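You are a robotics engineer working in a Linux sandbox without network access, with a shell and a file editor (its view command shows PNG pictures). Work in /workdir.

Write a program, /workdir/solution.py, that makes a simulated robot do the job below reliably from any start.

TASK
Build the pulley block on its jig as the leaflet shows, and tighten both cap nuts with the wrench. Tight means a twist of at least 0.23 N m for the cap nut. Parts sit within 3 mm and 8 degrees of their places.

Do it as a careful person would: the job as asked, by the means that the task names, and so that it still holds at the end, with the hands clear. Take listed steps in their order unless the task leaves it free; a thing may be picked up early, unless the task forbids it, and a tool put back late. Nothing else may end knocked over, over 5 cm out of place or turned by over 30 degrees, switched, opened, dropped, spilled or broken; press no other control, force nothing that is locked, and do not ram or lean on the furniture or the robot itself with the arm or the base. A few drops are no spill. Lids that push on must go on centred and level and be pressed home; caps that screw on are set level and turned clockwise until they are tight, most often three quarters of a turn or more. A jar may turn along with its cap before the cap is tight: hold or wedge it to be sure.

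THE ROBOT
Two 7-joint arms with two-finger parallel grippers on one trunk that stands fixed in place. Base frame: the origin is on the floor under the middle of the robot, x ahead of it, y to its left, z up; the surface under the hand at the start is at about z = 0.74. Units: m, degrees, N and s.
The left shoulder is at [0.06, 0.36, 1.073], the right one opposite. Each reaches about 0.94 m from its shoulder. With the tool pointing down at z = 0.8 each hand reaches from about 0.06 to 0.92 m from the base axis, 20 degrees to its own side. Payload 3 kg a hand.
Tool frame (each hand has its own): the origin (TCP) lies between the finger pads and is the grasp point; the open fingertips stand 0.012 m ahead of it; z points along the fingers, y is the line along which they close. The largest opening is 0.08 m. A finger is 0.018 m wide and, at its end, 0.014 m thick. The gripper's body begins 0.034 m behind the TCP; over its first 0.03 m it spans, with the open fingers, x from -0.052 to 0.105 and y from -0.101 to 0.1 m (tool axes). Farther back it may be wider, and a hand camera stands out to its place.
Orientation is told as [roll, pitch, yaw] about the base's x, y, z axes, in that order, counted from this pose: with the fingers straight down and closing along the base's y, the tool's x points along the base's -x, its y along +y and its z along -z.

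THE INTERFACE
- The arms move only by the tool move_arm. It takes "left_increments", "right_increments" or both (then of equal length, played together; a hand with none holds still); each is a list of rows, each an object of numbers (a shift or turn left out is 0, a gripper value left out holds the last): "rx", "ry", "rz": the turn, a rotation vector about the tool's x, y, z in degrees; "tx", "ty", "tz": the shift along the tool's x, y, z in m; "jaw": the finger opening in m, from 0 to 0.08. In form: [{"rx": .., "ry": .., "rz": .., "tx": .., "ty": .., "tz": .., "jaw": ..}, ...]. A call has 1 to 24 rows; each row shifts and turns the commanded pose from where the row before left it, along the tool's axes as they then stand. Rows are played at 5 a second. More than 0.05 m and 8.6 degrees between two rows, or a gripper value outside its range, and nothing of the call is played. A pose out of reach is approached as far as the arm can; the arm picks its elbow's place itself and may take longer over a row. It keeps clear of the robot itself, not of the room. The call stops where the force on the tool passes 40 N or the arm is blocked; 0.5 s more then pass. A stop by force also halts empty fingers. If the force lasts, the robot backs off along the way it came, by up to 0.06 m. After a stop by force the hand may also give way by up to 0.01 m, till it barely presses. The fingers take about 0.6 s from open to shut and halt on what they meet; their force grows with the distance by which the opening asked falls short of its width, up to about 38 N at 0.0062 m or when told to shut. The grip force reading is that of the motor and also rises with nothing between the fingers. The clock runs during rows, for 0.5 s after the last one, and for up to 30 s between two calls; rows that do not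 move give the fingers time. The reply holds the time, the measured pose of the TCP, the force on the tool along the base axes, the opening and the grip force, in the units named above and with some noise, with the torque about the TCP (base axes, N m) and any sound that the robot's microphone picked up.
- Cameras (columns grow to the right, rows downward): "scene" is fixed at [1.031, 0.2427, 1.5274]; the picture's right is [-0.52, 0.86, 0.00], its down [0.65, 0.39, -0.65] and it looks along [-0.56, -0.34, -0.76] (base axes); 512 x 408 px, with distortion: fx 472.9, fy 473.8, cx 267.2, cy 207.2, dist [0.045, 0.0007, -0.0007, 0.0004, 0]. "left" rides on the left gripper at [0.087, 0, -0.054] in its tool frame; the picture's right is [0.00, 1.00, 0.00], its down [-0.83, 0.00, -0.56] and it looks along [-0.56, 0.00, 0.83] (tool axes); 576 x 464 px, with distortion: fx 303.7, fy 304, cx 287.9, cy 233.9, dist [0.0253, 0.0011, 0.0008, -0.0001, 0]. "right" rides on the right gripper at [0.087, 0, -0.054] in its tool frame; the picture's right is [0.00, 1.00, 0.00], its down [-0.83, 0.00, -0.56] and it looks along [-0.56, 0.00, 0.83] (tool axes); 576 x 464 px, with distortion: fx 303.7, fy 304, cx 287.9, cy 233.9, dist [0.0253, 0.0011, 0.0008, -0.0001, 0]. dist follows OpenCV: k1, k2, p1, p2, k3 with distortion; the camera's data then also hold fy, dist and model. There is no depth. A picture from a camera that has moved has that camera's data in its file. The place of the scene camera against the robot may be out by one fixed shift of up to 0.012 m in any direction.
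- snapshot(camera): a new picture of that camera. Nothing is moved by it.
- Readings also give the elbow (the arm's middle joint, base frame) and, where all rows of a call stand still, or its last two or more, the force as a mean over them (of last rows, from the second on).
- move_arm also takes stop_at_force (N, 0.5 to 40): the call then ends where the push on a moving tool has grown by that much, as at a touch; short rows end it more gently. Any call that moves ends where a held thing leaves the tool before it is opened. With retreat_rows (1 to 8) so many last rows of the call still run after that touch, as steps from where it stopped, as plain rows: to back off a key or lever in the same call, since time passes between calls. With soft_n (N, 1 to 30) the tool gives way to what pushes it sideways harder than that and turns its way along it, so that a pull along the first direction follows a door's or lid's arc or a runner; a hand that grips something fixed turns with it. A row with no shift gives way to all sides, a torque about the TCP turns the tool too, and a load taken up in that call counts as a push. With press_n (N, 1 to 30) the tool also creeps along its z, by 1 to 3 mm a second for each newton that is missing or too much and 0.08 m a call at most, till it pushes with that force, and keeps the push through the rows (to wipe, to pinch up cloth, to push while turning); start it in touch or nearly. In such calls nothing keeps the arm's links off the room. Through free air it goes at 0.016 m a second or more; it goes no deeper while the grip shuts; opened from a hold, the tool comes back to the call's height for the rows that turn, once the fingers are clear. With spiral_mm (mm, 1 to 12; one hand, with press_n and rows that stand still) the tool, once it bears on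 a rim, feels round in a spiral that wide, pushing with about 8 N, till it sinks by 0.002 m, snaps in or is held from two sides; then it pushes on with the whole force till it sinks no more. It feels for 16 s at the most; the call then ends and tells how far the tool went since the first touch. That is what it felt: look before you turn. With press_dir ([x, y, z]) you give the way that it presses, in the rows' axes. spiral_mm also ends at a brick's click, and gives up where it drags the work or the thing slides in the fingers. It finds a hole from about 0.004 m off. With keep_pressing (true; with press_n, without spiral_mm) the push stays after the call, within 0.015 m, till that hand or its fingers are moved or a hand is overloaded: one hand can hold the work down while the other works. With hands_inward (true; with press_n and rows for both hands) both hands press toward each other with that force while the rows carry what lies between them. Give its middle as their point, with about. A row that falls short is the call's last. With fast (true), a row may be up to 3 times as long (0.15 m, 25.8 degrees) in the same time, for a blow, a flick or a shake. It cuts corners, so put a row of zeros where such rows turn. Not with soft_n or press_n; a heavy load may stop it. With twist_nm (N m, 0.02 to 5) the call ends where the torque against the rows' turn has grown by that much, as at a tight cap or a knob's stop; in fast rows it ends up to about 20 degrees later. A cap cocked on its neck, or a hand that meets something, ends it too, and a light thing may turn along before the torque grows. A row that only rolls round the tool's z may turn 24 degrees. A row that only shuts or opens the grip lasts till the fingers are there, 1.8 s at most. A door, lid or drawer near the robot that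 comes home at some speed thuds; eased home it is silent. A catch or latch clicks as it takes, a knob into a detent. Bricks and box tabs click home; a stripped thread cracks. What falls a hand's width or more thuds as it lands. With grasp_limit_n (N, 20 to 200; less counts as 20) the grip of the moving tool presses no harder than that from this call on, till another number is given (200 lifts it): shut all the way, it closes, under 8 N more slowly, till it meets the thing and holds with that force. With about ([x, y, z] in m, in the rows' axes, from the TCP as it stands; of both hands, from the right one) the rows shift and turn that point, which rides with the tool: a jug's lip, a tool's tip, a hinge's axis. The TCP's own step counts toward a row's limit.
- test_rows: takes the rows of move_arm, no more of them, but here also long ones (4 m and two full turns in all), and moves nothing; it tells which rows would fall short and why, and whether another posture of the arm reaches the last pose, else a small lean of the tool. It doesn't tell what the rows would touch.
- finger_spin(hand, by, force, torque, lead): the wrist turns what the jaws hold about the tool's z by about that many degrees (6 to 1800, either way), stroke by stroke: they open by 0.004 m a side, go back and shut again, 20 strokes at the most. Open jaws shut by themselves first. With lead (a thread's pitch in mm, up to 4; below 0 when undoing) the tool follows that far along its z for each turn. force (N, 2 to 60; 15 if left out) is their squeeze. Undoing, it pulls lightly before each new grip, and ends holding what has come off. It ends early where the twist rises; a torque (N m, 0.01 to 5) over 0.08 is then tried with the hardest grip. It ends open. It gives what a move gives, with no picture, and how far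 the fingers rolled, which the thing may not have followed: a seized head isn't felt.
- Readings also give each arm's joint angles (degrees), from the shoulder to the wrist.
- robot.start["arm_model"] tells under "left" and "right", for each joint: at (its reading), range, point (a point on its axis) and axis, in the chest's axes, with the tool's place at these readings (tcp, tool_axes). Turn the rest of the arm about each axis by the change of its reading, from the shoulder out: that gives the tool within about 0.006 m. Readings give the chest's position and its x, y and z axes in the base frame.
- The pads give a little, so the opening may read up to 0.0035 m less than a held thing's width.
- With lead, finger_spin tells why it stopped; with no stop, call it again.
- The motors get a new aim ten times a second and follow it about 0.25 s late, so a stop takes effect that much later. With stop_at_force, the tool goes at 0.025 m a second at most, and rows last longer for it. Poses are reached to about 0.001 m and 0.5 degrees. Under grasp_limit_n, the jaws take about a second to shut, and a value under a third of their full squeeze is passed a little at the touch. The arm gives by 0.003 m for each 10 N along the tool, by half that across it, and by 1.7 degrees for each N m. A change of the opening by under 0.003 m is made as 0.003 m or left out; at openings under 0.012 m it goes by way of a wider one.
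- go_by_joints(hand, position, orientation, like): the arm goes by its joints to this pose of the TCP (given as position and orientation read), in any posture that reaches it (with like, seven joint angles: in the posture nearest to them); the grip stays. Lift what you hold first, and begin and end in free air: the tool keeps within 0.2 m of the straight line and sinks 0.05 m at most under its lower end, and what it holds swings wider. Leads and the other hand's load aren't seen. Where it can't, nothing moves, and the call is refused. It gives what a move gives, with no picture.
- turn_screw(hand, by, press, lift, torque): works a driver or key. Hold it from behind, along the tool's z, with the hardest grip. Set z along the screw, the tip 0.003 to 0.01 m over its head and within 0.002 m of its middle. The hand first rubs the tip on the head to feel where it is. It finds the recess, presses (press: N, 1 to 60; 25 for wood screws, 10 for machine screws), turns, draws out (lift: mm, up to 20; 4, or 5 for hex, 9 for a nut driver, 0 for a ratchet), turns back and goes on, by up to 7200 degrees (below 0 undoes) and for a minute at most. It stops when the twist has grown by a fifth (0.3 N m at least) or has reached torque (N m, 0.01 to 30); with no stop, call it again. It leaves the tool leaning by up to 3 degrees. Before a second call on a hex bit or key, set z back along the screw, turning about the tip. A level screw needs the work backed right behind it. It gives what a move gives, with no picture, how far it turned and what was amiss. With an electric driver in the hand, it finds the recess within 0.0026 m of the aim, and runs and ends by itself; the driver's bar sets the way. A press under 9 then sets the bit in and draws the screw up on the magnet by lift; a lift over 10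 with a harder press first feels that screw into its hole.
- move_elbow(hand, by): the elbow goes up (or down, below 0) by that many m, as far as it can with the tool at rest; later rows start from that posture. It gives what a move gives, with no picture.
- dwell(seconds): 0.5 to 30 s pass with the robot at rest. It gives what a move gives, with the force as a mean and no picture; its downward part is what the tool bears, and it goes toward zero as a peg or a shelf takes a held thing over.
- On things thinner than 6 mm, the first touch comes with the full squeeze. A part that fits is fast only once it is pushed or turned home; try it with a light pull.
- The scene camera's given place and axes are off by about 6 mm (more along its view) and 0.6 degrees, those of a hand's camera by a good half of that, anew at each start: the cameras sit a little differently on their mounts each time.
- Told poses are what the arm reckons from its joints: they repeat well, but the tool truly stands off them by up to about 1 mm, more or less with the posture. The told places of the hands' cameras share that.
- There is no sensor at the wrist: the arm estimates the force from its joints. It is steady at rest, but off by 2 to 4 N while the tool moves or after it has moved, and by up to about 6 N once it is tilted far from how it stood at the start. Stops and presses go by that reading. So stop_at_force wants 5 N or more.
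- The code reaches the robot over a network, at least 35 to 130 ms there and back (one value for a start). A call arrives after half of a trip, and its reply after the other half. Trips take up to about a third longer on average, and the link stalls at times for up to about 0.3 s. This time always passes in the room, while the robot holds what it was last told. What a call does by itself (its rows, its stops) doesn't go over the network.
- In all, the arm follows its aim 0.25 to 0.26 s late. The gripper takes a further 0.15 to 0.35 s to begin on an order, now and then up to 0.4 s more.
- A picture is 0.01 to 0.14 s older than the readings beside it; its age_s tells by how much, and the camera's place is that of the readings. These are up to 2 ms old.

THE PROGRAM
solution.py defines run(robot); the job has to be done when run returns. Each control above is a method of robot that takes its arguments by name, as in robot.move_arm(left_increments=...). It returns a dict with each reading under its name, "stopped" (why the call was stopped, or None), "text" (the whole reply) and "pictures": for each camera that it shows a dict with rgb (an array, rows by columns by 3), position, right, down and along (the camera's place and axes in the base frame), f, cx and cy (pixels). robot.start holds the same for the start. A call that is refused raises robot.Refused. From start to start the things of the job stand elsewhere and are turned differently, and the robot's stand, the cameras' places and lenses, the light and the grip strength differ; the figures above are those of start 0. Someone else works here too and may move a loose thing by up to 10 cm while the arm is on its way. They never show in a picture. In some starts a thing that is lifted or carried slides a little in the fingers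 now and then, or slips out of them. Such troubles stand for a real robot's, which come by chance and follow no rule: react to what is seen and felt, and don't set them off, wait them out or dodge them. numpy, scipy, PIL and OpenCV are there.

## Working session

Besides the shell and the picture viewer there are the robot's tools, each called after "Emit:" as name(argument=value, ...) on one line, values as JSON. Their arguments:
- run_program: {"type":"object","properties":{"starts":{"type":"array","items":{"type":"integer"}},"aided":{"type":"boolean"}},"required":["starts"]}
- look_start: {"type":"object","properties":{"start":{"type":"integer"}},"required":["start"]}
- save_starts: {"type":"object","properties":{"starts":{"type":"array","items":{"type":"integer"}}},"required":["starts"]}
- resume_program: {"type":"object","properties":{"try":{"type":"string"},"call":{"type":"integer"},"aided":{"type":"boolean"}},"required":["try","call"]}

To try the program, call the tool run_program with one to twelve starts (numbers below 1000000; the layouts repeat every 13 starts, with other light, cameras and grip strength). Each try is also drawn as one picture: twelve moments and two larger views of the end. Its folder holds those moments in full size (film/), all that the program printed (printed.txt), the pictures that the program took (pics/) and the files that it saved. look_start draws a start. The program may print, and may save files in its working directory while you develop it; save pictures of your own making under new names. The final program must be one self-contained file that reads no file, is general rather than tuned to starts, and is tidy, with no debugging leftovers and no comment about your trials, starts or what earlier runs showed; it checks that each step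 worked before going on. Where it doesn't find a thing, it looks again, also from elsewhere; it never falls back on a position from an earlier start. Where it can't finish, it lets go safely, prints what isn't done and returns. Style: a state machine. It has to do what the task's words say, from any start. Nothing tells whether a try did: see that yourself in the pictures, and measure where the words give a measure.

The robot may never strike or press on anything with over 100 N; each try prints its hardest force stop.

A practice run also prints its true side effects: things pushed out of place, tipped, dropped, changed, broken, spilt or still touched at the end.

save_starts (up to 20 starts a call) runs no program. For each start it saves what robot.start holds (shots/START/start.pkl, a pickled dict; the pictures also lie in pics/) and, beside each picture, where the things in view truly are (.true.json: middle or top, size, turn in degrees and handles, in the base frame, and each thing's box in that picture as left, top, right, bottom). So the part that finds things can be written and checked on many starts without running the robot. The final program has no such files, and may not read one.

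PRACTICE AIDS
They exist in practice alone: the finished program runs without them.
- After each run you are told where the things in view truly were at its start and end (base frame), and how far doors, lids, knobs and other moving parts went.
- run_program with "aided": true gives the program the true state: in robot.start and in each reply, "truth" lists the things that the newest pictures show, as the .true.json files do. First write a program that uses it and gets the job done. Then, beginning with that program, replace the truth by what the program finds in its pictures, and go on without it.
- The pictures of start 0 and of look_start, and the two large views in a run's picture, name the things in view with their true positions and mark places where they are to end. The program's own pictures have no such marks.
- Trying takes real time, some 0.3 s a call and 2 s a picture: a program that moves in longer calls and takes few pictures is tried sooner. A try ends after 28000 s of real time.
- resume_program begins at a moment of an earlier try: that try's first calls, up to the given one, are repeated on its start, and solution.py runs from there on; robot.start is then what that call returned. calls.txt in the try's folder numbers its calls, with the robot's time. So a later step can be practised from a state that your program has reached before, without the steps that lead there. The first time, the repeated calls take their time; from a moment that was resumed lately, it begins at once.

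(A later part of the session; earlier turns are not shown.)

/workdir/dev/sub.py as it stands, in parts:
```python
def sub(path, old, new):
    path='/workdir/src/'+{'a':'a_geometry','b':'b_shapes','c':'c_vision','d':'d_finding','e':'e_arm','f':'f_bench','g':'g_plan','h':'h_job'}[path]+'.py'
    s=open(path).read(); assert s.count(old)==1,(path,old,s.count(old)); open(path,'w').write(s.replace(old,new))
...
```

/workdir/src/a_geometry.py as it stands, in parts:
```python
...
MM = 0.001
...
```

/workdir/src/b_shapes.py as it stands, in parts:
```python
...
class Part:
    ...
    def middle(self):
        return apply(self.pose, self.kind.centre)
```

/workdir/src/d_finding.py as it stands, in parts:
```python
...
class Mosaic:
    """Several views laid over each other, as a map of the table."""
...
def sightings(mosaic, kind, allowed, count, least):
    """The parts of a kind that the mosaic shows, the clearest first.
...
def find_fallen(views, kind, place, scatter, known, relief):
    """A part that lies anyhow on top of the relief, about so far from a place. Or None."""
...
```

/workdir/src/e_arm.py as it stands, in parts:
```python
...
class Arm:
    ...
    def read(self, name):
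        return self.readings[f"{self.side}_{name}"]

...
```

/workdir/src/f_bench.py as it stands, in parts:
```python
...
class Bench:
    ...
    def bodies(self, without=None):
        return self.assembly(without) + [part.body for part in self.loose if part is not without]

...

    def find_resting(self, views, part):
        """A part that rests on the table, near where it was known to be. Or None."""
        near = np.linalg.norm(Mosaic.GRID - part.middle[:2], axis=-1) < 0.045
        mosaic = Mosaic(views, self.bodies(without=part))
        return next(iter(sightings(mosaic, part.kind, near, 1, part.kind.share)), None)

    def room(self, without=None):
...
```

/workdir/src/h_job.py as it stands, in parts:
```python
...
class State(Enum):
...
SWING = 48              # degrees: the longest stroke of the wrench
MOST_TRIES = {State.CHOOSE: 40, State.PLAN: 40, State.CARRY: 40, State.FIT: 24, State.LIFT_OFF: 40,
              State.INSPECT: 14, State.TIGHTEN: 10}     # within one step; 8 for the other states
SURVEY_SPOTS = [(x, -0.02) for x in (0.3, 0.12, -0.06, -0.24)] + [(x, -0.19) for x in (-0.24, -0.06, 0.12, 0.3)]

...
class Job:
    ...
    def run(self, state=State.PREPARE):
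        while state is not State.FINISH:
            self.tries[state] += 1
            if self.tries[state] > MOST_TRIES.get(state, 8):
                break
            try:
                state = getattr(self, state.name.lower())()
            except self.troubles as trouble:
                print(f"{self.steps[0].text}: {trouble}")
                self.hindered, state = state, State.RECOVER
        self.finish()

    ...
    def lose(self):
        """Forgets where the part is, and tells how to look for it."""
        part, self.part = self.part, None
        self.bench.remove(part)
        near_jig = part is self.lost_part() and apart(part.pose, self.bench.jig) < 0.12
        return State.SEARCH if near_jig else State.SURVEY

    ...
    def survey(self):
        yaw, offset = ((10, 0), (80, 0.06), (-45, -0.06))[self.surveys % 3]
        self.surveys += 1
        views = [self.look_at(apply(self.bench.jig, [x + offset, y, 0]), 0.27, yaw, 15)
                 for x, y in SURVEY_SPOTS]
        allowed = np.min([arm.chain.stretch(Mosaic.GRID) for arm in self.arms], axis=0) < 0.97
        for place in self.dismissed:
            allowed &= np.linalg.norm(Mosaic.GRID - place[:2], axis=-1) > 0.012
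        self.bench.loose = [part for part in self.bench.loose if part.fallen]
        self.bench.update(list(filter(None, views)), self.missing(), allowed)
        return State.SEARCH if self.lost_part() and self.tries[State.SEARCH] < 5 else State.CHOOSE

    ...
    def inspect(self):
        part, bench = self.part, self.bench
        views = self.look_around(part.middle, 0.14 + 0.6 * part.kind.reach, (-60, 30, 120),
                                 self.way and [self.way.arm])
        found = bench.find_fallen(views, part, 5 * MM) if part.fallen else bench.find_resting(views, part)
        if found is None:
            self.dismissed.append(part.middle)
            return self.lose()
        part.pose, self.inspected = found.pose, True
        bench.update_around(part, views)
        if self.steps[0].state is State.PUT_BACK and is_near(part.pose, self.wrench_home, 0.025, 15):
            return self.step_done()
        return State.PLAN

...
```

```bash
cd /workdir && cat src/g_plan.py; cat dev/mk.sh dev/hook.py dev/res.py dev/x1.py dev/st.py dev/lg.sh dev/sub.py
```

```text
# ---------------------------------------------------------------------------
# Planning: where to look from, how to take a part, and how to set it down
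# ---------------------------------------------------------------------------

PITCHES = np.arange(-45, 46, 7.5)
ROLLS = 0, -6, 6, -11, 11, -15, 15, -18, 18, -22, 22
NEW_GRIP = 6            # the cost of laying a part down to take it anew


@dataclass(eq=False)
class Target:
    """Where a part is to go."""
    poses: np.ndarray           # any of these will do
    leeway: float               # how far above its pose the part may be let go
    firm: bool = False          # whether it takes a firm grip
    swing: float = 0            # how far the part is to be swung there, clockwise, if there is room
    load: np.ndarray = None     # the points of the part that have to stay clear of things


@dataclass(eq=False)
class Pick:
    arm: Arm
    tool: np.ndarray
    grip: Grip
    firm: bool
    cost: float


@dataclass(eq=False)
class Placing:
    pose: np.ndarray
    lift: float     # how far above that pose the part has to be let go
    swing: float    # how far it can be swung there
    cost: float


def awkwardness(arm, tools, relief, headroom=0.0):
    """How hard the arm finds each pose: inf if it is out of reach or a link would hit something."""
    cost, angles = arm.chain.solve(tools)
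    if headroom:
        cost = np.maximum(cost, arm.chain.solve(shift(z=headroom) @ tools)[0])
    hand = apply(tools, np.array([[0, 0, 0], [0, 0, -0.2]]))[..., None, :2]
    other_arm = np.array([arm.home[:2, 3], arm.chain.points[0, :2]]) * [1, -1]
    crowded = np.linalg.norm(hand - other_arm, axis=-1).min((1, 2)) < 0.29
    return np.where(crowded | (arm.chain.overlap(angles, relief) > 0), np.inf, cost)


def viewpoint(arm, target, distance, relief, yaw, pitch):
    """The pose from which an arm best sees a point, and its cost.

    The wishes are a distance, a yaw from the arm's bearing, and a pitch that steepens the view.
    """
    options = np.array(list(itertools.product(range(-75, 181, 15), range(-30, 31, 15), (1, 1.3, 1.7))))
    bearing = arm.chain.bearing(shift(*target)[None])[0]
    tools = np.array([turn(z=bearing + arm.chain.mirror * a) @ DOWN @ turn(y=b) for a, b, _ in options])
    aims = apply(CAMERA_MOUNT, np.outer(options[:, 2] * distance, turn(x=5)[:3, 2]))
    tools[:, :3, 3] = target - np.einsum("nij,nj->ni", tools[:, :3, :3], aims)
    cost = awkwardness(arm, tools, relief) + abs(options - [yaw, pitch, 1]) @ [1 / 40, 1 / 20, 4]
    cost[relief.lift(tools, hand_points(WIDE_OPEN), roomy=True) > -12 * MM] = np.inf
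    return tools[np.argmin(cost)], cost.min()


def camera_gap(arm, kind, hold):
    """How near a held part comes to the hand's camera, which shows nothing that is too near."""
    return np.linalg.norm(kind.shape.hull - (hold @ arm.mount)[:3, 3], axis=1).min()


def loose_grips(part):
    """Grips from all sides for a small part, which then turns as the fingers shut on it."""
    for yaw in ALL_ROUND if part.kind.reach < SMALL else ():
        frame = inverse(part.pose) @ shift(*part.middle) @ turn(z=yaw)
        width = np.ptp(apply(inverse(frame), part.kind.shape.hull)[:, 1])
        yield Grip(frame, width, 3.5, False, give=width - 8 * MM)


def picks(arms, part, bench, firm):
    """The ways in which the arms can take a part, the best first."""
    relief, others = bench.relief(), bench.relief(without=part)
    found = []
    for grip in (*part.kind.grips, *loose_grips(part)):
        frame = part.pose @ grip.frame
        slant = abs(90 - tilt_of(frame @ turn(x=90)))
        if slant > 20 or (firm and not grip.firm):
            continue
        leans = np.array(list(itertools.product(ROLLS[:1] if firm or part.kind.period == 0 else ROLLS,
                                                PITCHES)))
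        upright = shift(*frame[:3, 3]) @ turn(z=heading(frame[:, 1]) - 90) @ DOWN
        tools = np.array([upright @ turn(x=roll) @ turn(y=pitch) @ shift(z=-BITE)
                          for roll, pitch in leans])
        points = hand_points(grip.opening)
        lifts = relief.lift(tools, points)
        tools[:, 2, 3] += np.clip(lifts + 1.5 * MM, 0, np.maximum(lifts, grip.slack))
        tips = apply(tools, hand_points(grip.opening, grip.width)[len(HAND_BULK):])
        on_rails = value_at(bench.rails, tips) * (tips[..., 2] < TABLE + RAIL_HEIGHT + MM)
        costs = (grip.cost + slant / 5 + abs(leans) @ [1 / 7, 1 / 20] + 0.05 * on_rails.sum(1)
                 + (others.lift(tools, points, roomy=True) > 2 * MM) + 2 * np.maximum(lifts - grip.slack, 0) / MM)
        found += [(tool, grip, grip.firm and roll == 0, cost) for tool, (roll, _), cost, lift
                  in zip(tools, leans, costs, lifts) if lift < 6 * MM]
    if not found:
        return []
    tools = np.array([entry[0] for entry in found])
    ways = [Pick(arm, tool, grip, is_firm, cost + extra) for arm in arms
            for (tool, grip, is_firm, cost), extra in zip(found, awkwardness(arm, tools, relief, 0.08))
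            if np.isfinite(extra) and camera_gap(arm, part.kind, inverse(part.pose) @ tool) > 0.032]
    return sorted(ways, key=lambda way: way.cost)


def placings(arm, hold, grip, target, relief):
    """The ways to set a held part down, the best first. `hold` is the tool's pose in its frame."""
    leans = 180 - tilt_of(target.poses @ hold)
    poses, leans = target.poses[leans < 62], leans[leans < 62]
    if not len(poses):
        return []
    points = hand_points(grip.width, grip.opening)
    if target.load is not None:
        points = np.vstack([points, apply(inverse(hold), target.load)])
    swings = np.arange(0, target.swing + 1, 6)
    tools = np.concatenate([poses @ turn(z=-swing) @ hold for swing in swings])
    lifts = np.maximum(relief.lift(tools, points), 0)
    tools[:, 2, 3] += lifts
    costs = (awkwardness(arm, tools, relief, 0.07) + (relief.lift(tools, HAND_BULK, roomy=True) > 0)
             + np.where(lifts <= target.leeway, lifts / 0.02, np.inf)).reshape(len(swings), -1)
    free = np.isfinite(costs).cumprod(0)
    costs = leans / 20 + np.where(free, costs, 8).mean(0)
    return [Placing(poses[k], lifts[k], swings[free[:, k].sum() - 1], costs[k])
            for k in np.argsort(costs) if free[:3, k].all()]


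def direct_pick(ways, part, targets, relief):
    """Of these ways to take a part, the best after which it can go straight to its first target.

    Its cost then includes setting the part down, there and at its later targets. Or None.
    """
    best = None
    for way in ways:
        if best and way.cost >= best.cost:
            break
        hold, cost = inverse(part.pose) @ way.tool, way.cost
        for target, at_most in zip(targets, (np.inf, NEW_GRIP, NEW_GRIP)):
            if np.isfinite(cost):
                ends = (way.firm or not target.firm) and placings(way.arm, hold, way.grip, target, relief)
                cost += min(ends[0].cost, at_most) if ends else at_most
        if cost < (best.cost if best else np.inf):
            best = replace(way, cost=cost)
    return best


def stopover(ends, arms, part, targets, bench):
    """Of these ways to lay a part down, the pose from which a new grip best takes it on."""
    relief = bench.relief(without=part)
    best, least = ends[0].pose, np.inf
    for count, end in enumerate(sorted(ends, key=lambda end: end.cost + CHANCE.uniform(0, 4))):
        moved = Part(part.kind, end.pose)
        way = direct_pick(picks(arms, moved, bench, targets[0].firm), moved, targets, relief)
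        if way and end.cost + way.cost < least:
            best, least = end.pose, end.cost + way.cost
        if least < 1.5 * len(targets) + count / 6 or count > 60:
            break
    return best


def ways_out(part, bench):
    """Level shifts that lead a part out into the open, each with its cost, the best first."""
    others, room = bench.relief(without=part), bench.room(without=part)
    hull = apply(part.pose, part.kind.shape.hull)
    ways = []
    for yaw, far in itertools.product(ALL_ROUND, (0.04, 0.07, 0.1)):
        way = far * turn(z=yaw)[:3, 0]
        caught = np.mean(others.under(hull + np.linspace(0, way, 20)[:, None]) > 2 * MM, axis=1)
        if value_at(bench.top, part.middle + way + 0.04 * unit(way)):
            cramped = np.mean(ramp(value_at(room, hull + way), 0.035, 0))
            ways.append((way, 60 * np.maximum(np.diff(caught), 0).sum() + 6 * cramped + 10 * far))
    return sorted(ways, key=lambda entry: entry[1] + CHANCE.uniform(0, 1))


def best_drag(arms, part, bench):
    """How to draw a part along under the shut fingers: the arm, its tool's pose and the shift."""
    others, points = bench.relief(without=part), hand_points(0.0)
    spots = apply(part.pose, part.kind.shape.filling(16))
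    stances = np.array([turn(z=yaw) @ DOWN @ turn(y=pitch) @ shift(9 * MM * np.sign(pitch), 0, -12 * MM)
                        for yaw in ALL_ROUND for pitch in PITCHES[::2]])
    tools = np.concatenate([shift(*spot) @ stances for spot in spots])
    levers = (spots - part.middle).repeat(len(stances), 0)
    best, least = None, np.inf
    for way, cost in ways_out(part, bench)[:6]:
        end = way - (part.middle[2] - TABLE - 5 * MM) * UP
        lifts = np.max([others.lift(shift(*end * share) @ tools, HAND_BULK, roomy=True)
                        for share in np.linspace(0, 1, 6)] + [others.lift(tools, points)], axis=0)
        costs = (cost + (np.linalg.norm(levers, axis=1) - levers @ unit(way) / 2) / 0.015
                 + (180 - tilt_of(tools)) / 20 + np.maximum(lifts, 0) / MM)
        some = np.argsort(costs)[:min(np.sum(lifts < 4 * MM), 150)]
        for arm in arms if len(some) else ():
            total = costs[some] + sum(awkwardness(arm, shift(*by) @ tools[some], others, 0.05)
                                      for by in (0 * way, way)) / 2
            if total.min() < least:
                best, least = (arm, tools[some[total.argmin()]], way), total.min()
    return best
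#!/bin/bash
cd /workdir; cat src/[a-z]_*.py dev/hook.py $1 > solution.py; python -m py_compile solution.py


# ---- dev hook ----
import pickle as _pk, time as _tm, traceback as _tb
_log = open('log.txt', 'w'); _jlog = open('joints.txt', 'w'); _n = [0]; _tag = ['']; _calls = [0]; _job = [None]; _truth = [None]; _t = [0]
def LOG(*a):
    with np.printoptions(precision=2, suppress=True, linewidth=200):
        print(*[round(float(x), 2) if isinstance(x, (float, np.floating)) else x for x in a], file=_log, flush=True)
def P6(T):
    return None if T is None else '(%.1f %.1f %.1f y%.1f t%.1f)' % (*(T[:3, 3] * 1000 - [0, 0, 740]), heading(T[:, 0]), tilt_of(T))
def D6(a, b): return step_between(a, b) * [1e3, 1e3, 1e3, 1, 1, 1]
_View_init = View.__init__
def _vinit(self, picture, camera, tool=None, opening=None, wood=None):
    _View_init(self, picture, camera, tool, opening, wood); self.n = _n[0]
    p = {k: v for k, v in picture.items() if k != 'rgb'}
    p['png'] = cv2.imencode('.png', np.asarray(picture['rgb']))[1]
    j = _job[0]
    _pk.dump(dict(pic=p, camera=camera, tool=tool, opening=opening, wood=wood, tag=_tag[0], truth=_truth[0], hold=j.hold, part=j.part and (j.part.kind.name, j.part.pose),
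                  jig=j.bench and j.bench.jig, mounted=j.bench and [(q.kind.name, q.pose) for q in j.bench.mounted], loose=j.bench and [(q.kind.name, q.pose) for q in j.bench.loose]), open('v%03d.pkl' % _n[0], 'wb')); _n[0] += 1
View.__init__ = _vinit
class _Robot:
    def __init__(s, r): s._r = r
    def __getattr__(s, k):
        f = getattr(s._r, k)
        if k in ('start', 'Refused'): return f
        def g(**kw):
            r = f(**kw); _calls[0] += 1; _t[0] = r.get('time_s', _t[0])
            if k == 'snapshot': _truth[0] = r.get('truth')
            else: print(_calls[0], k, *[r.get(h + x) for h in ('left', 'right') for x in ('_position', '_orientation', '_joint angles', '_elbow')], file=_jlog, flush=True)
            odd = [l for l in r['text'].split('\n') if l and not l.startswith(('left_', 'right_', 'chest', 'time_s', 'hardest press', 'stops so', 'left joints', 'right joints', 'picture'))]
            if odd and k != 'snapshot': LOG('      !', _calls[0], k, [a for a in kw if 'incr' not in a][:1], ' | '.join(odd).split('; the commanded')[0].replace('the force on the tool changed by as much as was asked', 'touch')[:230])
            return r
        return g
def _true(kind, p):
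    c = [t for t in _truth[0] or [] if kind.name.split()[-1] in t['name']]
    if not c: return ''
    t = min(c, key=lambda t: np.linalg.norm(np.array(t['centre']) - p))
    return 'true%s y%s t%s' % (np.round((np.array(t['centre']) - p) * 1e3).astype(int).tolist(), t.get('yaw'), t.get('tilt'))
def _wrap(name, say):
    f = globals()[name]
    def g(*a, **k):
        r = f(*a, **k); say(r, *a, **k); return r
    globals()[name] = g
_wrap('calibrate', lambda r, v, j: LOG('   cal', D6(CAMERA_MOUNT, r[0]), P6(r[1]), r[2]))
_wrap('find_in_hand', lambda r, v, kind, hold, *a: LOG('   hand v%d' % v.n, D6(EYE, inverse(r[0]) @ hold @ EYE)[3:], 'mid', (apply(inverse(r[0]), kind.centre) - apply(inverse(hold), kind.centre)) * 1e3, 'sh', r[1], 'w', v.opening * 1e3, _true(kind, apply(v.tool @ inverse(r[0]), kind.centre))))
_wrap('find_pivoted', lambda r, v, kind, hold, *a: LOG('   pivot v%d' % v.n, D6(EYE, inverse(r[0]) @ hold @ EYE)[3:], 'mid', (apply(inverse(r[0]), kind.centre) - apply(inverse(hold), kind.centre)) * 1e3, 'sh', r[1], 'w', v.opening * 1e3, _true(kind, apply(v.tool @ inverse(r[0]), kind.centre))))
Job.see_hold.__defaults__ = Job.see_hold.__defaults__[:-1] + (find_in_hand,)
_wrap('find_on_stud', lambda r, v, kind, seat, *a: LOG('   stud v%d' % v[-1].n, D6(seat, r[0]), 'sh', r[1], _true(kind, apply(r[0], kind.centre))))
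_wrap('sightings', lambda r, m, kind, *a: _tag[0] == 'inspect' and LOG('   seen v%d' % m.views[-1].n, [(P6(p.pose), _true(kind, p.middle)) for p in r]))
_wrap('find_fallen', lambda r, v, kind, *a: LOG('   fallen v%d' % v[-1].n, r and (P6(r.pose), _true(kind, r.middle))))
_wrap('refine', lambda r, v, kind, pose, *a: _tag[0] in ('pick', 'put_back') and LOG('   refine v%d' % v[-1].n, (r[0][:3, 3] - pose[:3, 3]) * 1e3, D6(pose, r[0])[3:], 'sh', r[1], _true(kind, apply(r[0], kind.centre))))
_wrap('find_through_ring', lambda r, v, pose, w: LOG('   through v%d' % v.n, D6(pose, r), P6(r), _true(nut, apply(r, nut.centre))))
_rh = Job.ring_height
def _r(self):
    r = _rh(self); LOG('   ring', r * 1e3, P6(self.arm.tool @ inverse(self.hold)), np.array(self.arm.read('wrist_force')), np.array(self.arm.read('ft_torque')), _true(nut, self.seat(self.steps[0])[:3, 3])); return r
Job.ring_height = _r
_feel = Arm.feel
def _f(self, *a):
    r = _feel(self, *a); LOG('   feel short', r * 1e3, P6(self.tool), np.array(self.read('wrist_force'))); return r
Arm.feel = _f
def _state(name):
    f = getattr(Job, name)
    def g(self):
        _tag[0] = name; _job[0] = self; t = _tm.process_time()
        if name not in ('choose', 'plan', 'carry'): LOG(name.upper(), self.part.kind.name if self.part else '', 'call', _calls[0], 't%d' % _t[0], 'v%d' % _n[0])
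        if name == 'choose' and self.bench and self.hold is None and self.steps:
            b = self.bench
            _pk.dump(dict(jig=b.jig, leaflet=b.leaflet, top=b.top, ground=b.ground, light=b.rails, parts=[(p.kind.name, p.pose) for p in b.loose], mounted=[(p.kind.name, p.pose) for p in b.mounted],
                          arms=[(a.side, a.mount, a.jig) for a in self.arms], woods=[a.wood for a in self.arms], fixed=b.fixed, fallen=[p.fallen for p in b.loose], arm=self.arm.side, steps=len(self.steps), nuts={k: b.mounted.index(v) for k, v in self.nuts.items()}, home=self.wrench_home), open('c%04d.pkl' % _calls[0], 'wb'))
        try: r = f(self)
        except Exception as e:
            LOG('   EXC', repr(e), '' if isinstance(e, Hindered) else _tb.format_exc()); raise
        if name == 'plan' and self.inspected: LOG('   plan', self.way and (self.way.arm.side, P6(self.way.tool), round(self.way.cost, 1), self.way.firm), 'clearing' * self.clearing)
        if name == 'survey': LOG('   loose', [(p.kind.name[-4:], *np.round(p.middle[:2] * 1e3).astype(int).tolist()) for p in self.bench.loose])
        if _tm.process_time() - t > 25: LOG('   cpu', _tm.process_time() - t, 'MB', __import__('resource').getrusage(0).ru_maxrss // 1024)
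        return r
    setattr(Job, name, g)
for _s in State: _state(_s.name.lower())
def run(robot):
    Job(_Robot(robot)).run()


import glob as _glob
_KN = {k.name: k for k in KINDS}
def restore(robot, run, c, v=None):
    """A Job as it was at the CHOOSE at call c; with v, holding what view v holds."""
    d = _glob.glob('/workdir/runs/%s*' % run)[0]; s = _pk.load(open(d + '/c%04d.pkl' % c, 'rb'))
    st = robot.start
    if 'arm_model' not in st: st['arm_model'] = _pk.load(open('/workdir/shots/0/start.pkl', 'rb'))['arm_model']
    j = Job(_Robot(robot)); _job[0] = j
    b = j.bench = Bench(s['jig'], s['leaflet']); b.fixed = s['ground']; b.top, b.ground, b.rails = s['top'], s['ground'], s['light']
    b.loose = [Part(_KN[n], p) for n, p in s['parts']]; b.mounted = [Part(_KN[n], p) for n, p in s['mounted']]
    for a, (side, mount, jig) in zip(j.arms, s['arms']):
        a.mount, a.jig = mount, jig
        if side == s['arm']: j.arm = a
    for a, w in zip(j.arms, s.get('woods', [])): a.wood = w
    for p, f in zip(b.loose, s.get('fallen', [])): p.fallen = f
    b.fixed = s.get('fixed', b.fixed)
    j.steps = list(STEPS[len(STEPS) - s['steps']:]); j.nuts = {k: b.mounted[i] for k, i in s['nuts'].items()}; j.wrench_home = s['home']; j.surveys = 1
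    if v is not None:
        w = _pk.load(open(d + '/v%03d.pkl' % v, 'rb')); kind = _KN[w['part'][0]]
        j.arm = min(j.arms, key=lambda a: -np.linalg.norm(a.tool[:3, 3] - a.home[:3, 3])); b.move_jig(j.arm.jig)
        j.part = min((p for p in b.loose if p.kind is kind), key=lambda p: apart(p.pose, w['part'][1])); b.loose.remove(j.part); j.part.pose = w['part'][1]
        j.hold = w['hold']; j.way = Pick(j.arm, j.part.pose @ j.hold, kind.grips[0], True, 0)
        if kind is wrench and j.wrench_home is None: j.wrench_home = j.part.pose
    return j
def run(robot):
    j = restore(robot, '029_start16', 402)
    j.run(State.CHOOSE)
exec(open('/workdir/dev/sv.py').read())
class Fake:
    class Refused(Exception): pass
    def __init__(s,n): s.start=pickle.load(open('/workdir/shots/%d/start.pkl'%(n%13),'rb'))
def job(run,c):
    d=glob.glob('/workdir/runs/%s'%run)[0]; s=pickle.load(open(d+'/c%04d.pkl'%c,'rb'))
    j=Job(Fake(int(d.split('start')[-1])))
    b=j.bench=Bench(s['jig'],s['leaflet']); b.fixed=s['ground']; b.top,b.ground,b.rails=s['top'],s['ground'],s['light']
    b.loose=[Part(KN[n],p) for n,p in s['parts']]; b.mounted=[Part(KN[n],p) for n,p in s['mounted']]
    for a,(side,mount,jig) in zip(j.arms,s['arms']):
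        a.mount,a.jig=mount,jig
        if side==s['arm']: j.arm=a
    for a, w in zip(j.arms, s.get('woods', [])): a.wood = w
    for p, f in zip(b.loose, s.get('fallen', [])): p.fallen = f
    b.fixed = s.get('fixed', b.fixed)
    j.steps=list(STEPS[len(STEPS)-s['steps']:]); j.nuts={k:b.mounted[i] for k,i in s['nuts'].items()}; j.wrench_home=s['home']; j.surveys=1
    return j
def bench_image(b,marks=(),scale=1):
    h=b.relief().tight-TABLE
    im=cv2.applyColorMap(np.uint8(np.clip(np.sqrt(h/0.1),0,1)*255),cv2.COLORMAP_TURBO)[:,:,::-1].copy()
    top=b.top.repeat(2,0).repeat(2,1); im[(h<=0)&top]=(120,90,50); im[(h<=0)&~top]=(0,0,0); im[(h<=0)&(b.rails.repeat(2,0).repeat(2,1)>0.3)]=(220,200,150)
    for p in marks: cv2.circle(im,tuple(np.rint((np.array(p)[:2]-AREA[0])/MM).astype(int).tolist()),2,(255,255,255),-1)
    return cv2.resize(np.ascontiguousarray(im.transpose(1,0,2)[::-1,::-1]),None,fx=scale,fy=scale,interpolation=cv2.INTER_AREA)
#!/bin/bash
sed 's/np.float64//g; s/np.True_/T/; s/np.False_/F/; s/  */ /g' /workdir/runs/$1/log.txt | cut -c1-${2:-190}
def sub(path, old, new):
    path='/workdir/src/'+{'a':'a_geometry','b':'b_shapes','c':'c_vision','d':'d_finding','e':'e_arm','f':'f_bench','g':'g_plan','h':'h_job'}[path]+'.py'
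    s=open(path).read(); assert s.count(old)==1,(path,old,s.count(old)); open(path,'w').write(s.replace(old,new))
def between(path, start, end, new):
    p='/workdir/src/'+{'a':'a_geometry','b':'b_shapes','c':'c_vision','d':'d_finding','e':'e_arm','f':'f_bench','g':'g_plan','h':'h_job'}[path]+'.py'
    s=open(p).read(); assert s.count(start)==1,(start,s.count(start)); i=s.index(start); j=s.index(end,i) if end else len(s); open(p,'w').write(s[:i]+new+s[j:])
```

```bash
cd /workdir && cat src/b_shapes.py; cat dev/dry.py
```

```text
# ---------------------------------------------------------------------------
# The shapes of the things (mm). A part's origin is the middle of its underside.
# ---------------------------------------------------------------------------

TABLE = 0.74
STUD_SPAN = 36 * MM
STUD_TOP = 79.3 * MM
RAIL_HEIGHT = 10 * MM
LEAFLET_SLOPE, LEAFLET_TOP = 1.72, 0.27
BOARD_TOP = 0.41        # the height of the board at the back of the bench
ALONG_X = pose_of(np.array([[0, 0, 1], [1, 0, 0], [0, 1, 0]]))     # outline in y and z
ALONG_Y = pose_of(np.array([[1, 0, 0], [0, 0, -1], [0, 1, 0]]))    # outline in x and z


def ring(diameter, hole, low, high, **options):
    return Prism(circle(diameter), low, high, [circle(hole)], **options)


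def hexagon(across_flats):
    return circle(across_flats / np.cos(np.pi / 6), count=6)


def wrench_shape():
    along = np.array([12, 25, 40, 60, 110, 140, 165])
    half = np.array([18.5, 16, 16.2, 16.2, 17.8, 20, 26]) / 2
    handle = np.vstack([np.c_[along, -half], np.c_[along, half][::-1]])
    slot = [[16.8, -8.6], [-3, -8.6], [-7.1, 0], [-3, 8.6], [16.8, 8.6]]
    head = Prism(np.vstack([arc(19.4, 50, 310), slot]), -3, 2.5, shows="top")
    socket = arc(9.65, 0, 360, count=13)
    return Shape(Prism(circle(26.15), -5.1, 6, [socket[:-1]], shows="top", spacing=1),
                 Lines(np.c_[socket, np.full(13, -5.1)], np.c_[arc(13.9, 45, 315), np.full(24, 4.9)]),
                 Prism(handle, -2.6, 1, shows="top"),
                 Placed(head, shift(182.2 * MM, 0.5 * MM) @ turn(z=15.4)))


JIG = Shape(
    Prism(rectangle(-84, 84, -44, 44), 0, 8.2, shows="top", spacing=4),
    Prism(stadium(129.7, 58), 8.2, 23.5, shows="top", spacing=3),
    *[Prism(rectangle(x - 22, x + 22, -43.6, -32.4), 0, 8.5, shows="top", spacing=3)
      for x in (-36, 36)],
    *[Prism(circle(9.8, (x, 0)), 23.5, 78, shows="sides") for x in (-36, 36)],
    *[Prism(circle(7.9, (x, 0)), 78, 79.1, shows="top", spacing=1) for x in (-36, 36)])
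BOLTS = Shape(*[Prism(outline + (x, y), 8, top, shows="top") for x in (-72.2, 72.2) for y in (-32, 32)
                for outline, top in ((circle(17.7), 8.7), (hexagon(10.5), 14.6))])
LEAFLET = Shape(Placed(Prism(rectangle(-210, 210, 0, 300), -3, 0, shows="top", spacing=6),
                       shift(z=6 * MM) @ turn(x=59.7)))
LEAFLET_FOOT = Shape(Prism(rectangle(-210, 210, 0, 30), 0, 6))
SLEEVE = Shape(ring(17.8, 11.5, 0, 36.4, spacing=1))
SHEAVE = Shape(ring(56.2, 18.5, 13.9, 16.4, shows="top"), ring(46, 18.5, 0, 14, shows=""),
               Prism(circle(56.2), 0, 2.5, shows="top"))
DISC = Shape(ring(55.8, 20.1, 0, 3, shows="top"))
COLLAR = Shape(ring(21.9, 11.6, 0.5, 11.1, spacing=1))
HOOK = Shape(ring(27.2, 11.3, 0, 13, spacing=1.5),
             Tube(np.vstack([[[12, 0], [33, 0]], arc(20.8, 132.5, -117.5, (60.3, -2.1))]), 6.5, 12))
PLATE = Shape(Prism(stadium(130.2, 58.2), 0, 4, [circle(10.7, (x, 0)) for x in (-36, 36)],
                    shows="top"))
NUT = Shape(Prism(hexagon(17), 0, 16.2, [circle(10.3)], spacing=1),
            Prism(circle(16.4), 16.2, 18, shows="top", spacing=1),
            Prism(circle(10.6), 18, 21.4, shows="top", spacing=1))
WRENCH = wrench_shape()

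BITE = 5 * MM           # how far ahead of the TCP the pads take hold
FINGER = Shape(Placed(Prism([[0, 10], [0, -6], [4, -7], [12, -36], [28, -36], [25, -24],
                             [14.5, -4], [14.5, 10]], -9, 9), ALONG_X))
FINGER_BULK = Placed(Prism([[0, 12], [0, -34], [27, -34], [26, -24], [14.5, -4], [14.5, 12]], -9, 9),
                     ALONG_X).hull(4 * MM)
HAND_BULK = np.vstack([
    Placed(Prism([[-21, -34], [21, -34], [21, -35], [-21, -35]], -94, 94), ALONG_Y).hull(8 * MM),
    Placed(Prism([[-26, -43], [26, -43], [31, -105], [-31, -105]], -102, 102), ALONG_Y).hull(0.02),
    Placed(Prism([[-53, -37], [-26, -37], [-26, -85], [-53, -85]], -16, 16), ALONG_Y).hull(9 * MM),
    Placed(Prism([[28, -84], [70, -51], [89, -38], [109, -69], [90, -84]], -18, 18),
           ALONG_Y).hull(9 * MM),
    Prism(circle(120), -290, -105).hull(0.04)])


def fingers_at(tool, opening):
    return [(FINGER, tool @ turn(z=side) @ shift(y=opening / 2)) for side in (0, 180)]


def hand_points(*openings):
    """Points on the outside of the hand, with its fingers at each of these openings."""
    return np.vstack([HAND_BULK] + [(FINGER_BULK + [0, opening / 2, 0]) * [1, side, 1]
                                    for opening in openings for side in (-1, 1)])


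def finger_marks(opening):
    """The edges of the pads that the hand's own camera sees."""
    lines = np.array([[[8.6, 9.63, -4], [8.6, 9.63, 7]], [[9.07, 1, 9.69], [9.07, 8.5, 9.69]],
                      [[-6, 8.28, -5.28], [6, 8.28, -5.28]], [[-8.85, 1, -5.1], [-8.85, 7, -5.1]],
                      [[8.7, 14.43, -3], [8.7, 14.43, 7]]]) + [0, opening / 2 / MM, 0]
    return Shape(Lines(*lines, *(lines * [1, -1, 1])))


# ---------------------------------------------------------------------------
# The kinds of part
# ---------------------------------------------------------------------------

def on_side(radius, length):
    return shift(z=radius * MM) @ turn(y=90) @ shift(z=-length / 2 * MM) @ turn(z=90)


def twins(step, height=None):
    """The turns about the z axis by steps and, given a part's height, the same upside down."""
    flips = [EYE] if height is None else [EYE, shift(z=height * MM) @ turn(x=180)]
    return np.array([flip @ turn(z=yaw) for flip in flips for yaw in range(0, 360, step)])


@dataclass(frozen=True, eq=False)
class Grip:
    frame: np.ndarray   # in the part's frame: where the pads bear; they close along its y axis
    width: float
    cost: float
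    firm: bool          # a grip that is not firm serves only for moving the part about the table
    play: float = 9 * MM    # by how much the fingers open wider than that
    give: float = 4 * MM    # by how much they may shut beyond it
    slack: float = 5.5 * MM     # how much higher they still hold well

    @property
    def opening(self):
        return self.width + self.play


def grips(width, places, yaws, cost=0.0, firm=True, **more):
    return tuple(Grip(shift(x * MM, 0, z * MM) @ turn(z=yaw), width * MM, cost, firm, **more)
                 for x, z in places for yaw in yaws)


@dataclass(frozen=True, eq=False)
class Kind:
    name: str
    shape: Shape
    colour: str
    level: float        # the height at which it shows best on a map
    far_share: float    # the share of its edges that a survey's pictures show at the least
    share: float        # the same for pictures from close by
    period: float       # the turn about its z axis that brings it onto itself; 0 if it is round
    twins: np.ndarray   # the ways in which it may be put on its stud
    grips: tuple
    rests: tuple = (EYE,)       # the ways in which it comes to rest on the table
    rises: tuple = ()           # how much higher it may lie, on rails or rests
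    play: tuple = (0.3 * MM, 0.3, 0.3)      # how far it may be off these: in height, roll and pitch

    @cached_property
    def centre(self):
        return np.mean(self.shape.bounds, axis=0)

    @cached_property
    def reach(self):
        """How far it extends from its middle."""
        return np.linalg.norm(self.shape.hull - self.centre, axis=1).max()

    @cached_property
    def centred_rests(self):
        """The rests, each with the part's middle over the origin."""
        return np.array([shift(*-apply(rest, self.centre)[:2]) @ rest for rest in self.rests])

    def shows_yaw(self, pose):
        return self.period > 0 or 45 < tilt_of(pose) < 135


ALL_ROUND = range(0, 360, 15)
HANDLE = {"play": 14 * MM, "slack": 1.5 * MM}
plate = Kind("cheek plate", PLATE, "yellow", 8 * MM, 0.55, 0.55, 180, twins(180),
             grips(58, [(0, 2)], (0, 180)) + grips(58, [(-22, 2), (22, 2)], (0, 180), 1, False),
             rises=(5 * MM, 10 * MM), play=(3 * MM, 4, 2))
wrench = Kind("wrench", WRENCH, "grey", 15 * MM, 0.42, 0.4, 360, twins(60),
              grips(17.5, [(72, 0)], [0], **HANDLE) + grips(17.5, [(60, 0)], [0], 1, **HANDLE)
              + grips(17.5, [(72, 0), (92, 0), (112, 0)], (0, 180), 0.3, False, **HANDLE),
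              (shift(z=5.2 * MM),), rises=(12 * MM,), play=(1.5 * MM, 1, 2))
hook = Kind("hook", HOOK, "red", 8 * MM, 0.42, 0.42, 360, twins(360, 13),
            grips(27, [(0, 6.5)], (0, 180)) + grips(27, [(0, 6.5)], (-30, 30, 150, 210), 1),
            (EYE, shift(z=13 * MM) @ turn(x=180)))
sheave = Kind("sheave", SHEAVE, "pale", 15 * MM, 0.62, 0.6, 0, twins(15),
              grips(56, [(0, 11)], ALL_ROUND))
disc = Kind("disc", DISC, "grey", 8 * MM, 0.55, 0.5, 0, twins(15), grips(56, [(0, 1.5)], ALL_ROUND),
            rises=(5 * MM, 10 * MM), play=(3 * MM, 4, 4))
sleeve = Kind("sleeve", SLEEVE, "yellow", 15 * MM, 0.54, 0.48, 0, twins(15, 36.4),
              grips(18, [(0, 25), (0, 11.4)], ALL_ROUND), (EYE, on_side(8.9, 36.4)))
collar = Kind("collar", COLLAR, "dark", 8 * MM, 0.55, 0.47, 0, twins(15, 11.6),
              grips(22, [(0, 5.8)], ALL_ROUND) + grips(22, [(0, 9.5)], ALL_ROUND, 1.5),
              (EYE, on_side(10.9, 11.6)))
nut = Kind("cap nut", NUT, "pale", 15 * MM, 0.25, 0.32, 60, twins(15),
           grips(17, [(0, 10)], range(0, 360, 60)) + grips(19, [(0, 10)], range(30, 360, 60), 1)
           + tuple(Grip(turn(z=yaw) @ shift(aside * MM, 0, 10.7 * MM) @ turn(x=side), 21.5 * MM,
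                        2 + aside / 10, False)
                   for yaw, aside in ((0, 0), (0, 6), (180, 6)) for side in (-90, 90)),
           (on_side(8.5, 21), EYE))
KINDS = plate, wrench, hook, sheave, disc, sleeve, collar, nut      # the plainest to see come first


@dataclass(eq=False)
class Part:
    kind: Kind
    pose: np.ndarray
    fallen: bool = False    # whether it may lie askew, or on top of something

    @property
    def body(self):
        return self.kind.shape, self.pose

    @property
    def middle(self):
        return apply(self.pose, self.kind.centre)
exec(open('/workdir/dev/st.py').read())
R=np.random.default_rng(1)
def fresh(s):
    d=pickle.load(open('/workdir/dev/bench%d.pkl'%s,'rb')); j=Dry(Fake(s))
    b=j.bench=Bench(d['jig'],d['leaflet']); b.fixed=d['ground']; b.top,b.ground,b.rails=d['top'],d['ground'],d['light']; b.loose=[Part(KN[n],p) for n,p in d['parts']]
    j.surveys=1; j.out=[]; j.arm=j.arms[0]; return j
def jitter(pose,mm,deg): return shift(*R.normal(0,mm*MM,2))@about_middle(Shape(Prism(circle(1),0,1)),pose,R.normal(0,deg))
class Dry(Job):
    def inspect(s): s.inspected=True; s.part.pose=jitter(s.part.pose,0.5,0.5); return State.PLAN
    def survey(s): s.out.append('SURVEY!'); return State.CHOOSE
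    def pick(s):
        s.arm=s.way.arm; s.hold=nudged(inverse(s.part.pose)@s.way.tool,R.normal(0,1,6)*[4e-4,2e-4,4e-4,.3,.3,.3]); s.bench.loose.remove(s.part)
        if s.part.kind is wrench and s.wrench_home is None: s.wrench_home=s.part.pose
        s.out.append('%s %s%.0f c%.1f'%(s.part.kind.name[-4:],s.arm.side[0],180-tilt_of(s.way.tool),s.way.cost)+('x%d'%(s.way.grip.frame[0,3]*1e3) if s.part.kind is wrench else '')); return State.CARRY
    def lay_down(s,pose):
        s.out.append('LAY(%d,%d,y%d,t%d)'%(*pose[:2,3]*1e3,heading(pose[:,0]),tilt_of(pose))); s.hold=None; s.part.pose=jitter(pose,1,2); s.inspected=False; s.bench.loose.append(s.part)
    def mount(s):
        s.part.pose=s.end.pose; s.hold=None; s.bench.mounted.append(s.part)
        if s.part.kind is nut: s.part.pose=s.seat(s.steps[0])@turn(z=R.uniform(0,60)); s.nuts[s.steps[0].stud]=s.part; s.part.need=R.uniform(26,42)
        s.out.append('|'); return s.step_done()
    def fit(s):
        n=s.nuts[s.steps[0].stud]; a=min(s.end.swing,n.need); n.need-=a; n.pose=n.pose@turn(z=-a); s.out.append('fit c%.1f y%d s%d'%(s.end.cost,heading(s.end.pose[:,0]),s.end.swing)); return s.step_done() if n.need<=0 else State.CARRY
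    def put_back(s):
        p,lift=s.end.pose,s.end.lift; s.out.append('back t%.0f +%.0f'%(tilt_of(p),lift*1e3)); s.hold=None; return s.step_done()
    def finish(s): s.out.append('LEFT %d'%len(s.steps) if s.steps else 'OK')
if sys.argv[0].endswith('dry.py'):
    for n in map(int,sys.argv[1:]):
        t=time.time(); j=fresh(n%13)
        if n>=13:
            j.bench.mounted=[Part(s.kind,j.seat(s)@turn(z=R.uniform(0,60)*(s.kind is nut))) for s in STEPS[:10]]; j.steps=list(STEPS[10:]); j.bench.loose=[p for p in j.bench.loose if p.kind is wrench]
            j.nuts={-1:j.bench.mounted[8],1:j.bench.mounted[9]}
            for p in j.nuts.values(): p.need=R.uniform(26,42)
        j.run(State.CHOOSE); print(n,' '.join(j.out),'%.0fs'%(time.time()-t),flush=True)
```

```bash
cd /workdir && cat > /tmp/e1.py <<'EOF'
exec(open('/workdir/dev/sub.py').read())
sub('f','''    def find_resting(self, views, part):
        """A part that rests on the table, near where it was known to be. Or None."""
        near = np.linalg.norm(Mosaic.GRID - part.middle[:2], axis=-1) < 0.045
        mosaic = Mosaic(views, self.bodies(without=part))
        return next(iter(sightings(mosaic, part.kind, near, 1, part.kind.share)), None)
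''','''    def find_again(self, views, part):
        """A part as close views show it, near where it was known to be. Or None."""
        near = np.linalg.norm(Mosaic.GRID - part.middle[:2], axis=-1) < 0.045
        mosaic = Mosaic(views, self.bodies(without=part))
        resting = next(iter(sightings(mosaic, part.kind, near, 1, part.kind.share)), None)
        askew = self.find_fallen(views, part, 5 * MM) if part.fallen else None
        if resting and askew and np.linalg.norm(resting.middle - askew.middle) < 3 * MM:
            return resting
        return askew or resting
''')
sub('h','''        found = bench.find_fallen(views, part, 5 * MM) if part.fallen else bench.find_resting(views, part)
        if found is None:
            self.dismissed.append(part.middle)
            return self.lose()
''','''        found = bench.find_again(views, part)
        if found is None:
            if not (part.fallen or part in self.handled):
                self.dismissed.append(part.middle)
            return self.lose()
''')
sub('h','''MOST_TRIES = {State.CHOOSE: 40, State.PLAN: 40, State.CARRY: 40, State.FIT: 24, State.LIFT_OFF: 40,
              State.INSPECT: 14, State.TIGHTEN: 10}     # within one step; 8 for the other states
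''','''MOST_TRIES = {State.CHOOSE: 60, State.PLAN: 60, State.CARRY: 60, State.LIFT_OFF: 60,
              State.INSPECT: 30, State.FIT: 30}     # within one step; 14 for the other states
''')
sub('h','MOST_TRIES.get(state, 8)','MOST_TRIES.get(state, 14)')
sub('h','self.tries[State.SEARCH] < 5','self.tries[State.SEARCH] < 10')
EOF
python /tmp/e1.py && bash dev/mk.sh && grep -n "find_resting" dev/*.py src/*.py; (timeout 560 python dev/dry.py 0 1 2 3 4 5 6 > /tmp/d1.txt 2>&1 &  timeout 560 python dev/dry.py 7 8 9 10 11 12 > /tmp/d2.txt 2>&1; wait); cat /tmp/d1.txt /tmp/d2.txt
```

```text
0 eeve l0 c0.4 | eave r0 c2.1 | disc r0 c0.9 | eave r0 c0.3 | llar r0 c3.0 | hook r0 c1.4 | llar r0 c0.6 | late r0 c0.5 |  nut r45 c6.5 |  nut r45 c6.0 | ench l8 c1.9x112 LAY(460,-12,y-149,t0) ench r0 c3.1x72 fit c0.0 y-179 s48 fit c0.0 y46 s48 back t21 +1 OK 14s
1 eeve r30 c4.3 | eave r0 c2.4 | disc r15 c2.1 | eave r0 c0.2 | llar r23 c4.7 | hook r0 c1.6 | llar r0 c1.4 | late r0 c0.6 |  nut r38 c5.7 |  nut r30 c6.3 | ench r0 c3.0x72 fit c0.0 y177 s48 fit c0.0 y33 s48 back t1 +0 OK 10s
2 eeve l23 c2.5 | eave l0 c1.5 | disc l0 c0.1 | eave r22 c3.4 | llar l0 c3.2 | hook r0 c2.2 | llar l0 c1.0 | late r0 c1.2 |  nut r30 c6.2 |  nut r45 c5.6 | ench r0 c1.2x72 fit c0.0 y158 s48 fit c0.0 y25 s48 back t0 +0 OK 17s
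3 llar l0 c0.8 LAY(520,159,y0,t0) eeve l0 c0.0 | eave l0 c1.4 | disc l15 c2.3 | eave l0 c0.4 | llar l0 c1.6 | hook l0 c1.5 | llar l0 c0.7 | late r0 c4.6 |  nut r8 c2.0 LAY(362,70,y-14,t90)  nut l45 c6.3 | SURVEY! SURVEY! SURVEY! SURVEY! SURVEY! SURVEY! SURVEY! SURVEY! SURVEY! SURVEY! SURVEY! SURVEY! SURVEY! SURVEY! LEFT 4 35s
4 eeve r0 c0.7 | eave r0 c1.9 | disc r0 c0.2 | eave r0 c0.2 | llar r0 c1.7 | hook r0 c1.4 | llar r0 c0.3 | late r0 c0.5 |  nut l22 c5.8 LAY(650,17,y-105,t90)  nut r38 c6.2 |  nut r0 c2.8 LAY(620,-50,y180,t90)  nut r38 c5.5 | ench r11 c2.3x112 LAY(750,64,y-165,t0) ench r0 c2.8x72 fit c0.9 y168 s42 fit c0.0 y-173 s48 back t14 +0 OK 32s
5 llar l0 c1.5 LAY(460,-120,y-75,t0) eeve l0 c0.0 | eave r0 c2.1 | disc r0 c0.6 | eave l0 c0.7 | llar l0 c1.5 | hook l0 c1.7 | llar r8 c2.5 | late r0 c3.4 |  nut r45 c6.0 |  nut r30 c5.8 | ench r0 c2.9x72 fit c0.0 y145 s48 fit c0.0 y29 s48 back t0 +0 OK 27s
6 eeve l0 c0.0 | eave l0 c1.5 | disc l8 c2.9 | eave l0 c0.3 | llar l8 c2.8 | hook r0 c2.1 | llar r0 c0.9 | late r0 c0.5 |  nut l10 c4.6 LAY(567,187,y-45,t90)  nut l38 c5.6 |  nut l0 c2.6 LAY(554,150,y149,t90)  nut l45 c5.5 | ench l11 c2.1x92 LAY(579,92,y29,t0) ench l0 c2.1x72 fit c0.0 y-162 s48 fit c0.0 y25 s48 back t14 +0 OK 33s
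7 llar l15 c4.4 LAY(319,-40,y-135,t0) eeve r30 c4.2 | eave r0 c1.5 | disc r8 c1.4 | eave l0 c1.0 | llar l0 c1.8 | hook l0 c1.1 | llar l0 c0.1 | late r0 c1.1 |  nut r45 c7.1 |  nut r0 c0.3 | ench r15 c2.7x72 LAY(733,80,y180,t0) ench r0 c1.6x72 fit c0.0 y140 s48 fit c0.0 y15 s48 back t15 +0 OK 27s
8  nut l16 c4.3 LAY(650,57,y-105,t90) eeve l0 c1.1 | eave l0 c1.5 | disc l0 c0.3 | eave r23 c3.3 | llar r0 c2.4 | hook r0 c1.5 | llar r8 c1.4 | late r0 c0.5 |  nut r45 c5.5 |  nut l0 c2.8 LAY(382,-89,y-14,t90)  nut l30 c5.5 | ench l18 c3.9x72 LAY(546,59,y0,t0) ench r0 c2.8x72 fit c0.0 y-174 s48 fit c0.0 y8 s48 back t22 +0 OK 34s
9 eeve r0 c0.7 | eave r0 c1.7 | disc r8 c1.8 | eave r8 c1.1 | llar r8 c2.9 | hook r0 c1.3 | llar l8 c3.0 | late l0 c0.6 |  nut l45 c5.7 |  nut l30 c5.8 | ench r0 c3.4x72 fit c0.0 y175 s48 fit c0.0 y18 s48 back t1 +0 OK 19s
10 eeve l0 c0.1 | eave l0 c1.5 | disc l15 c2.2 | eave l0 c0.1 | llar l0 c3.1 | hook l0 c1.1 | llar l0 c2.3 | late l0 c1.1 |  nut l38 c5.3 LAY(482,49,y-165,t90)  nut l30 c6.1 |  nut l8 c1.8 LAY(489,45,y-59,t90)  nut l45 c5.5 | ench l15 c6.6x60 fit c0.7 y-126 s48 fit c1.0 y42 s48 back t6 +0 OK 33s
11 eeve r0 c0.7 | eave r0 c1.6 | disc r0 c0.6 | eave r0 c0.0 | llar r0 c2.2 | hook r0 c1.5 | llar r8 c2.0 | late r0 c0.4 |  nut r45 c5.7 |  nut r45 c5.7 | ench r0 c3.8x72 fit c0.9 y171 s42 fit c0.1 y-160 s48 back t5 +0 OK 19s
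12 eeve l0 c0.0 | eave l0 c1.6 | disc r0 c1.8 | eave l0 c0.8 | llar l0 c2.1 | hook l0 c1.8 | llar l22 c5.2 | late l30 c6.4 |  nut l0 c0.6 |  nut l45 c5.8 | ench l6 c2.6x92 LAY(846,201,y-120,t0) ench l0 c1.6x72 fit c0.1 y-174 s48 fit c0.0 y13 s48 back t11 +0 OK 18s
```

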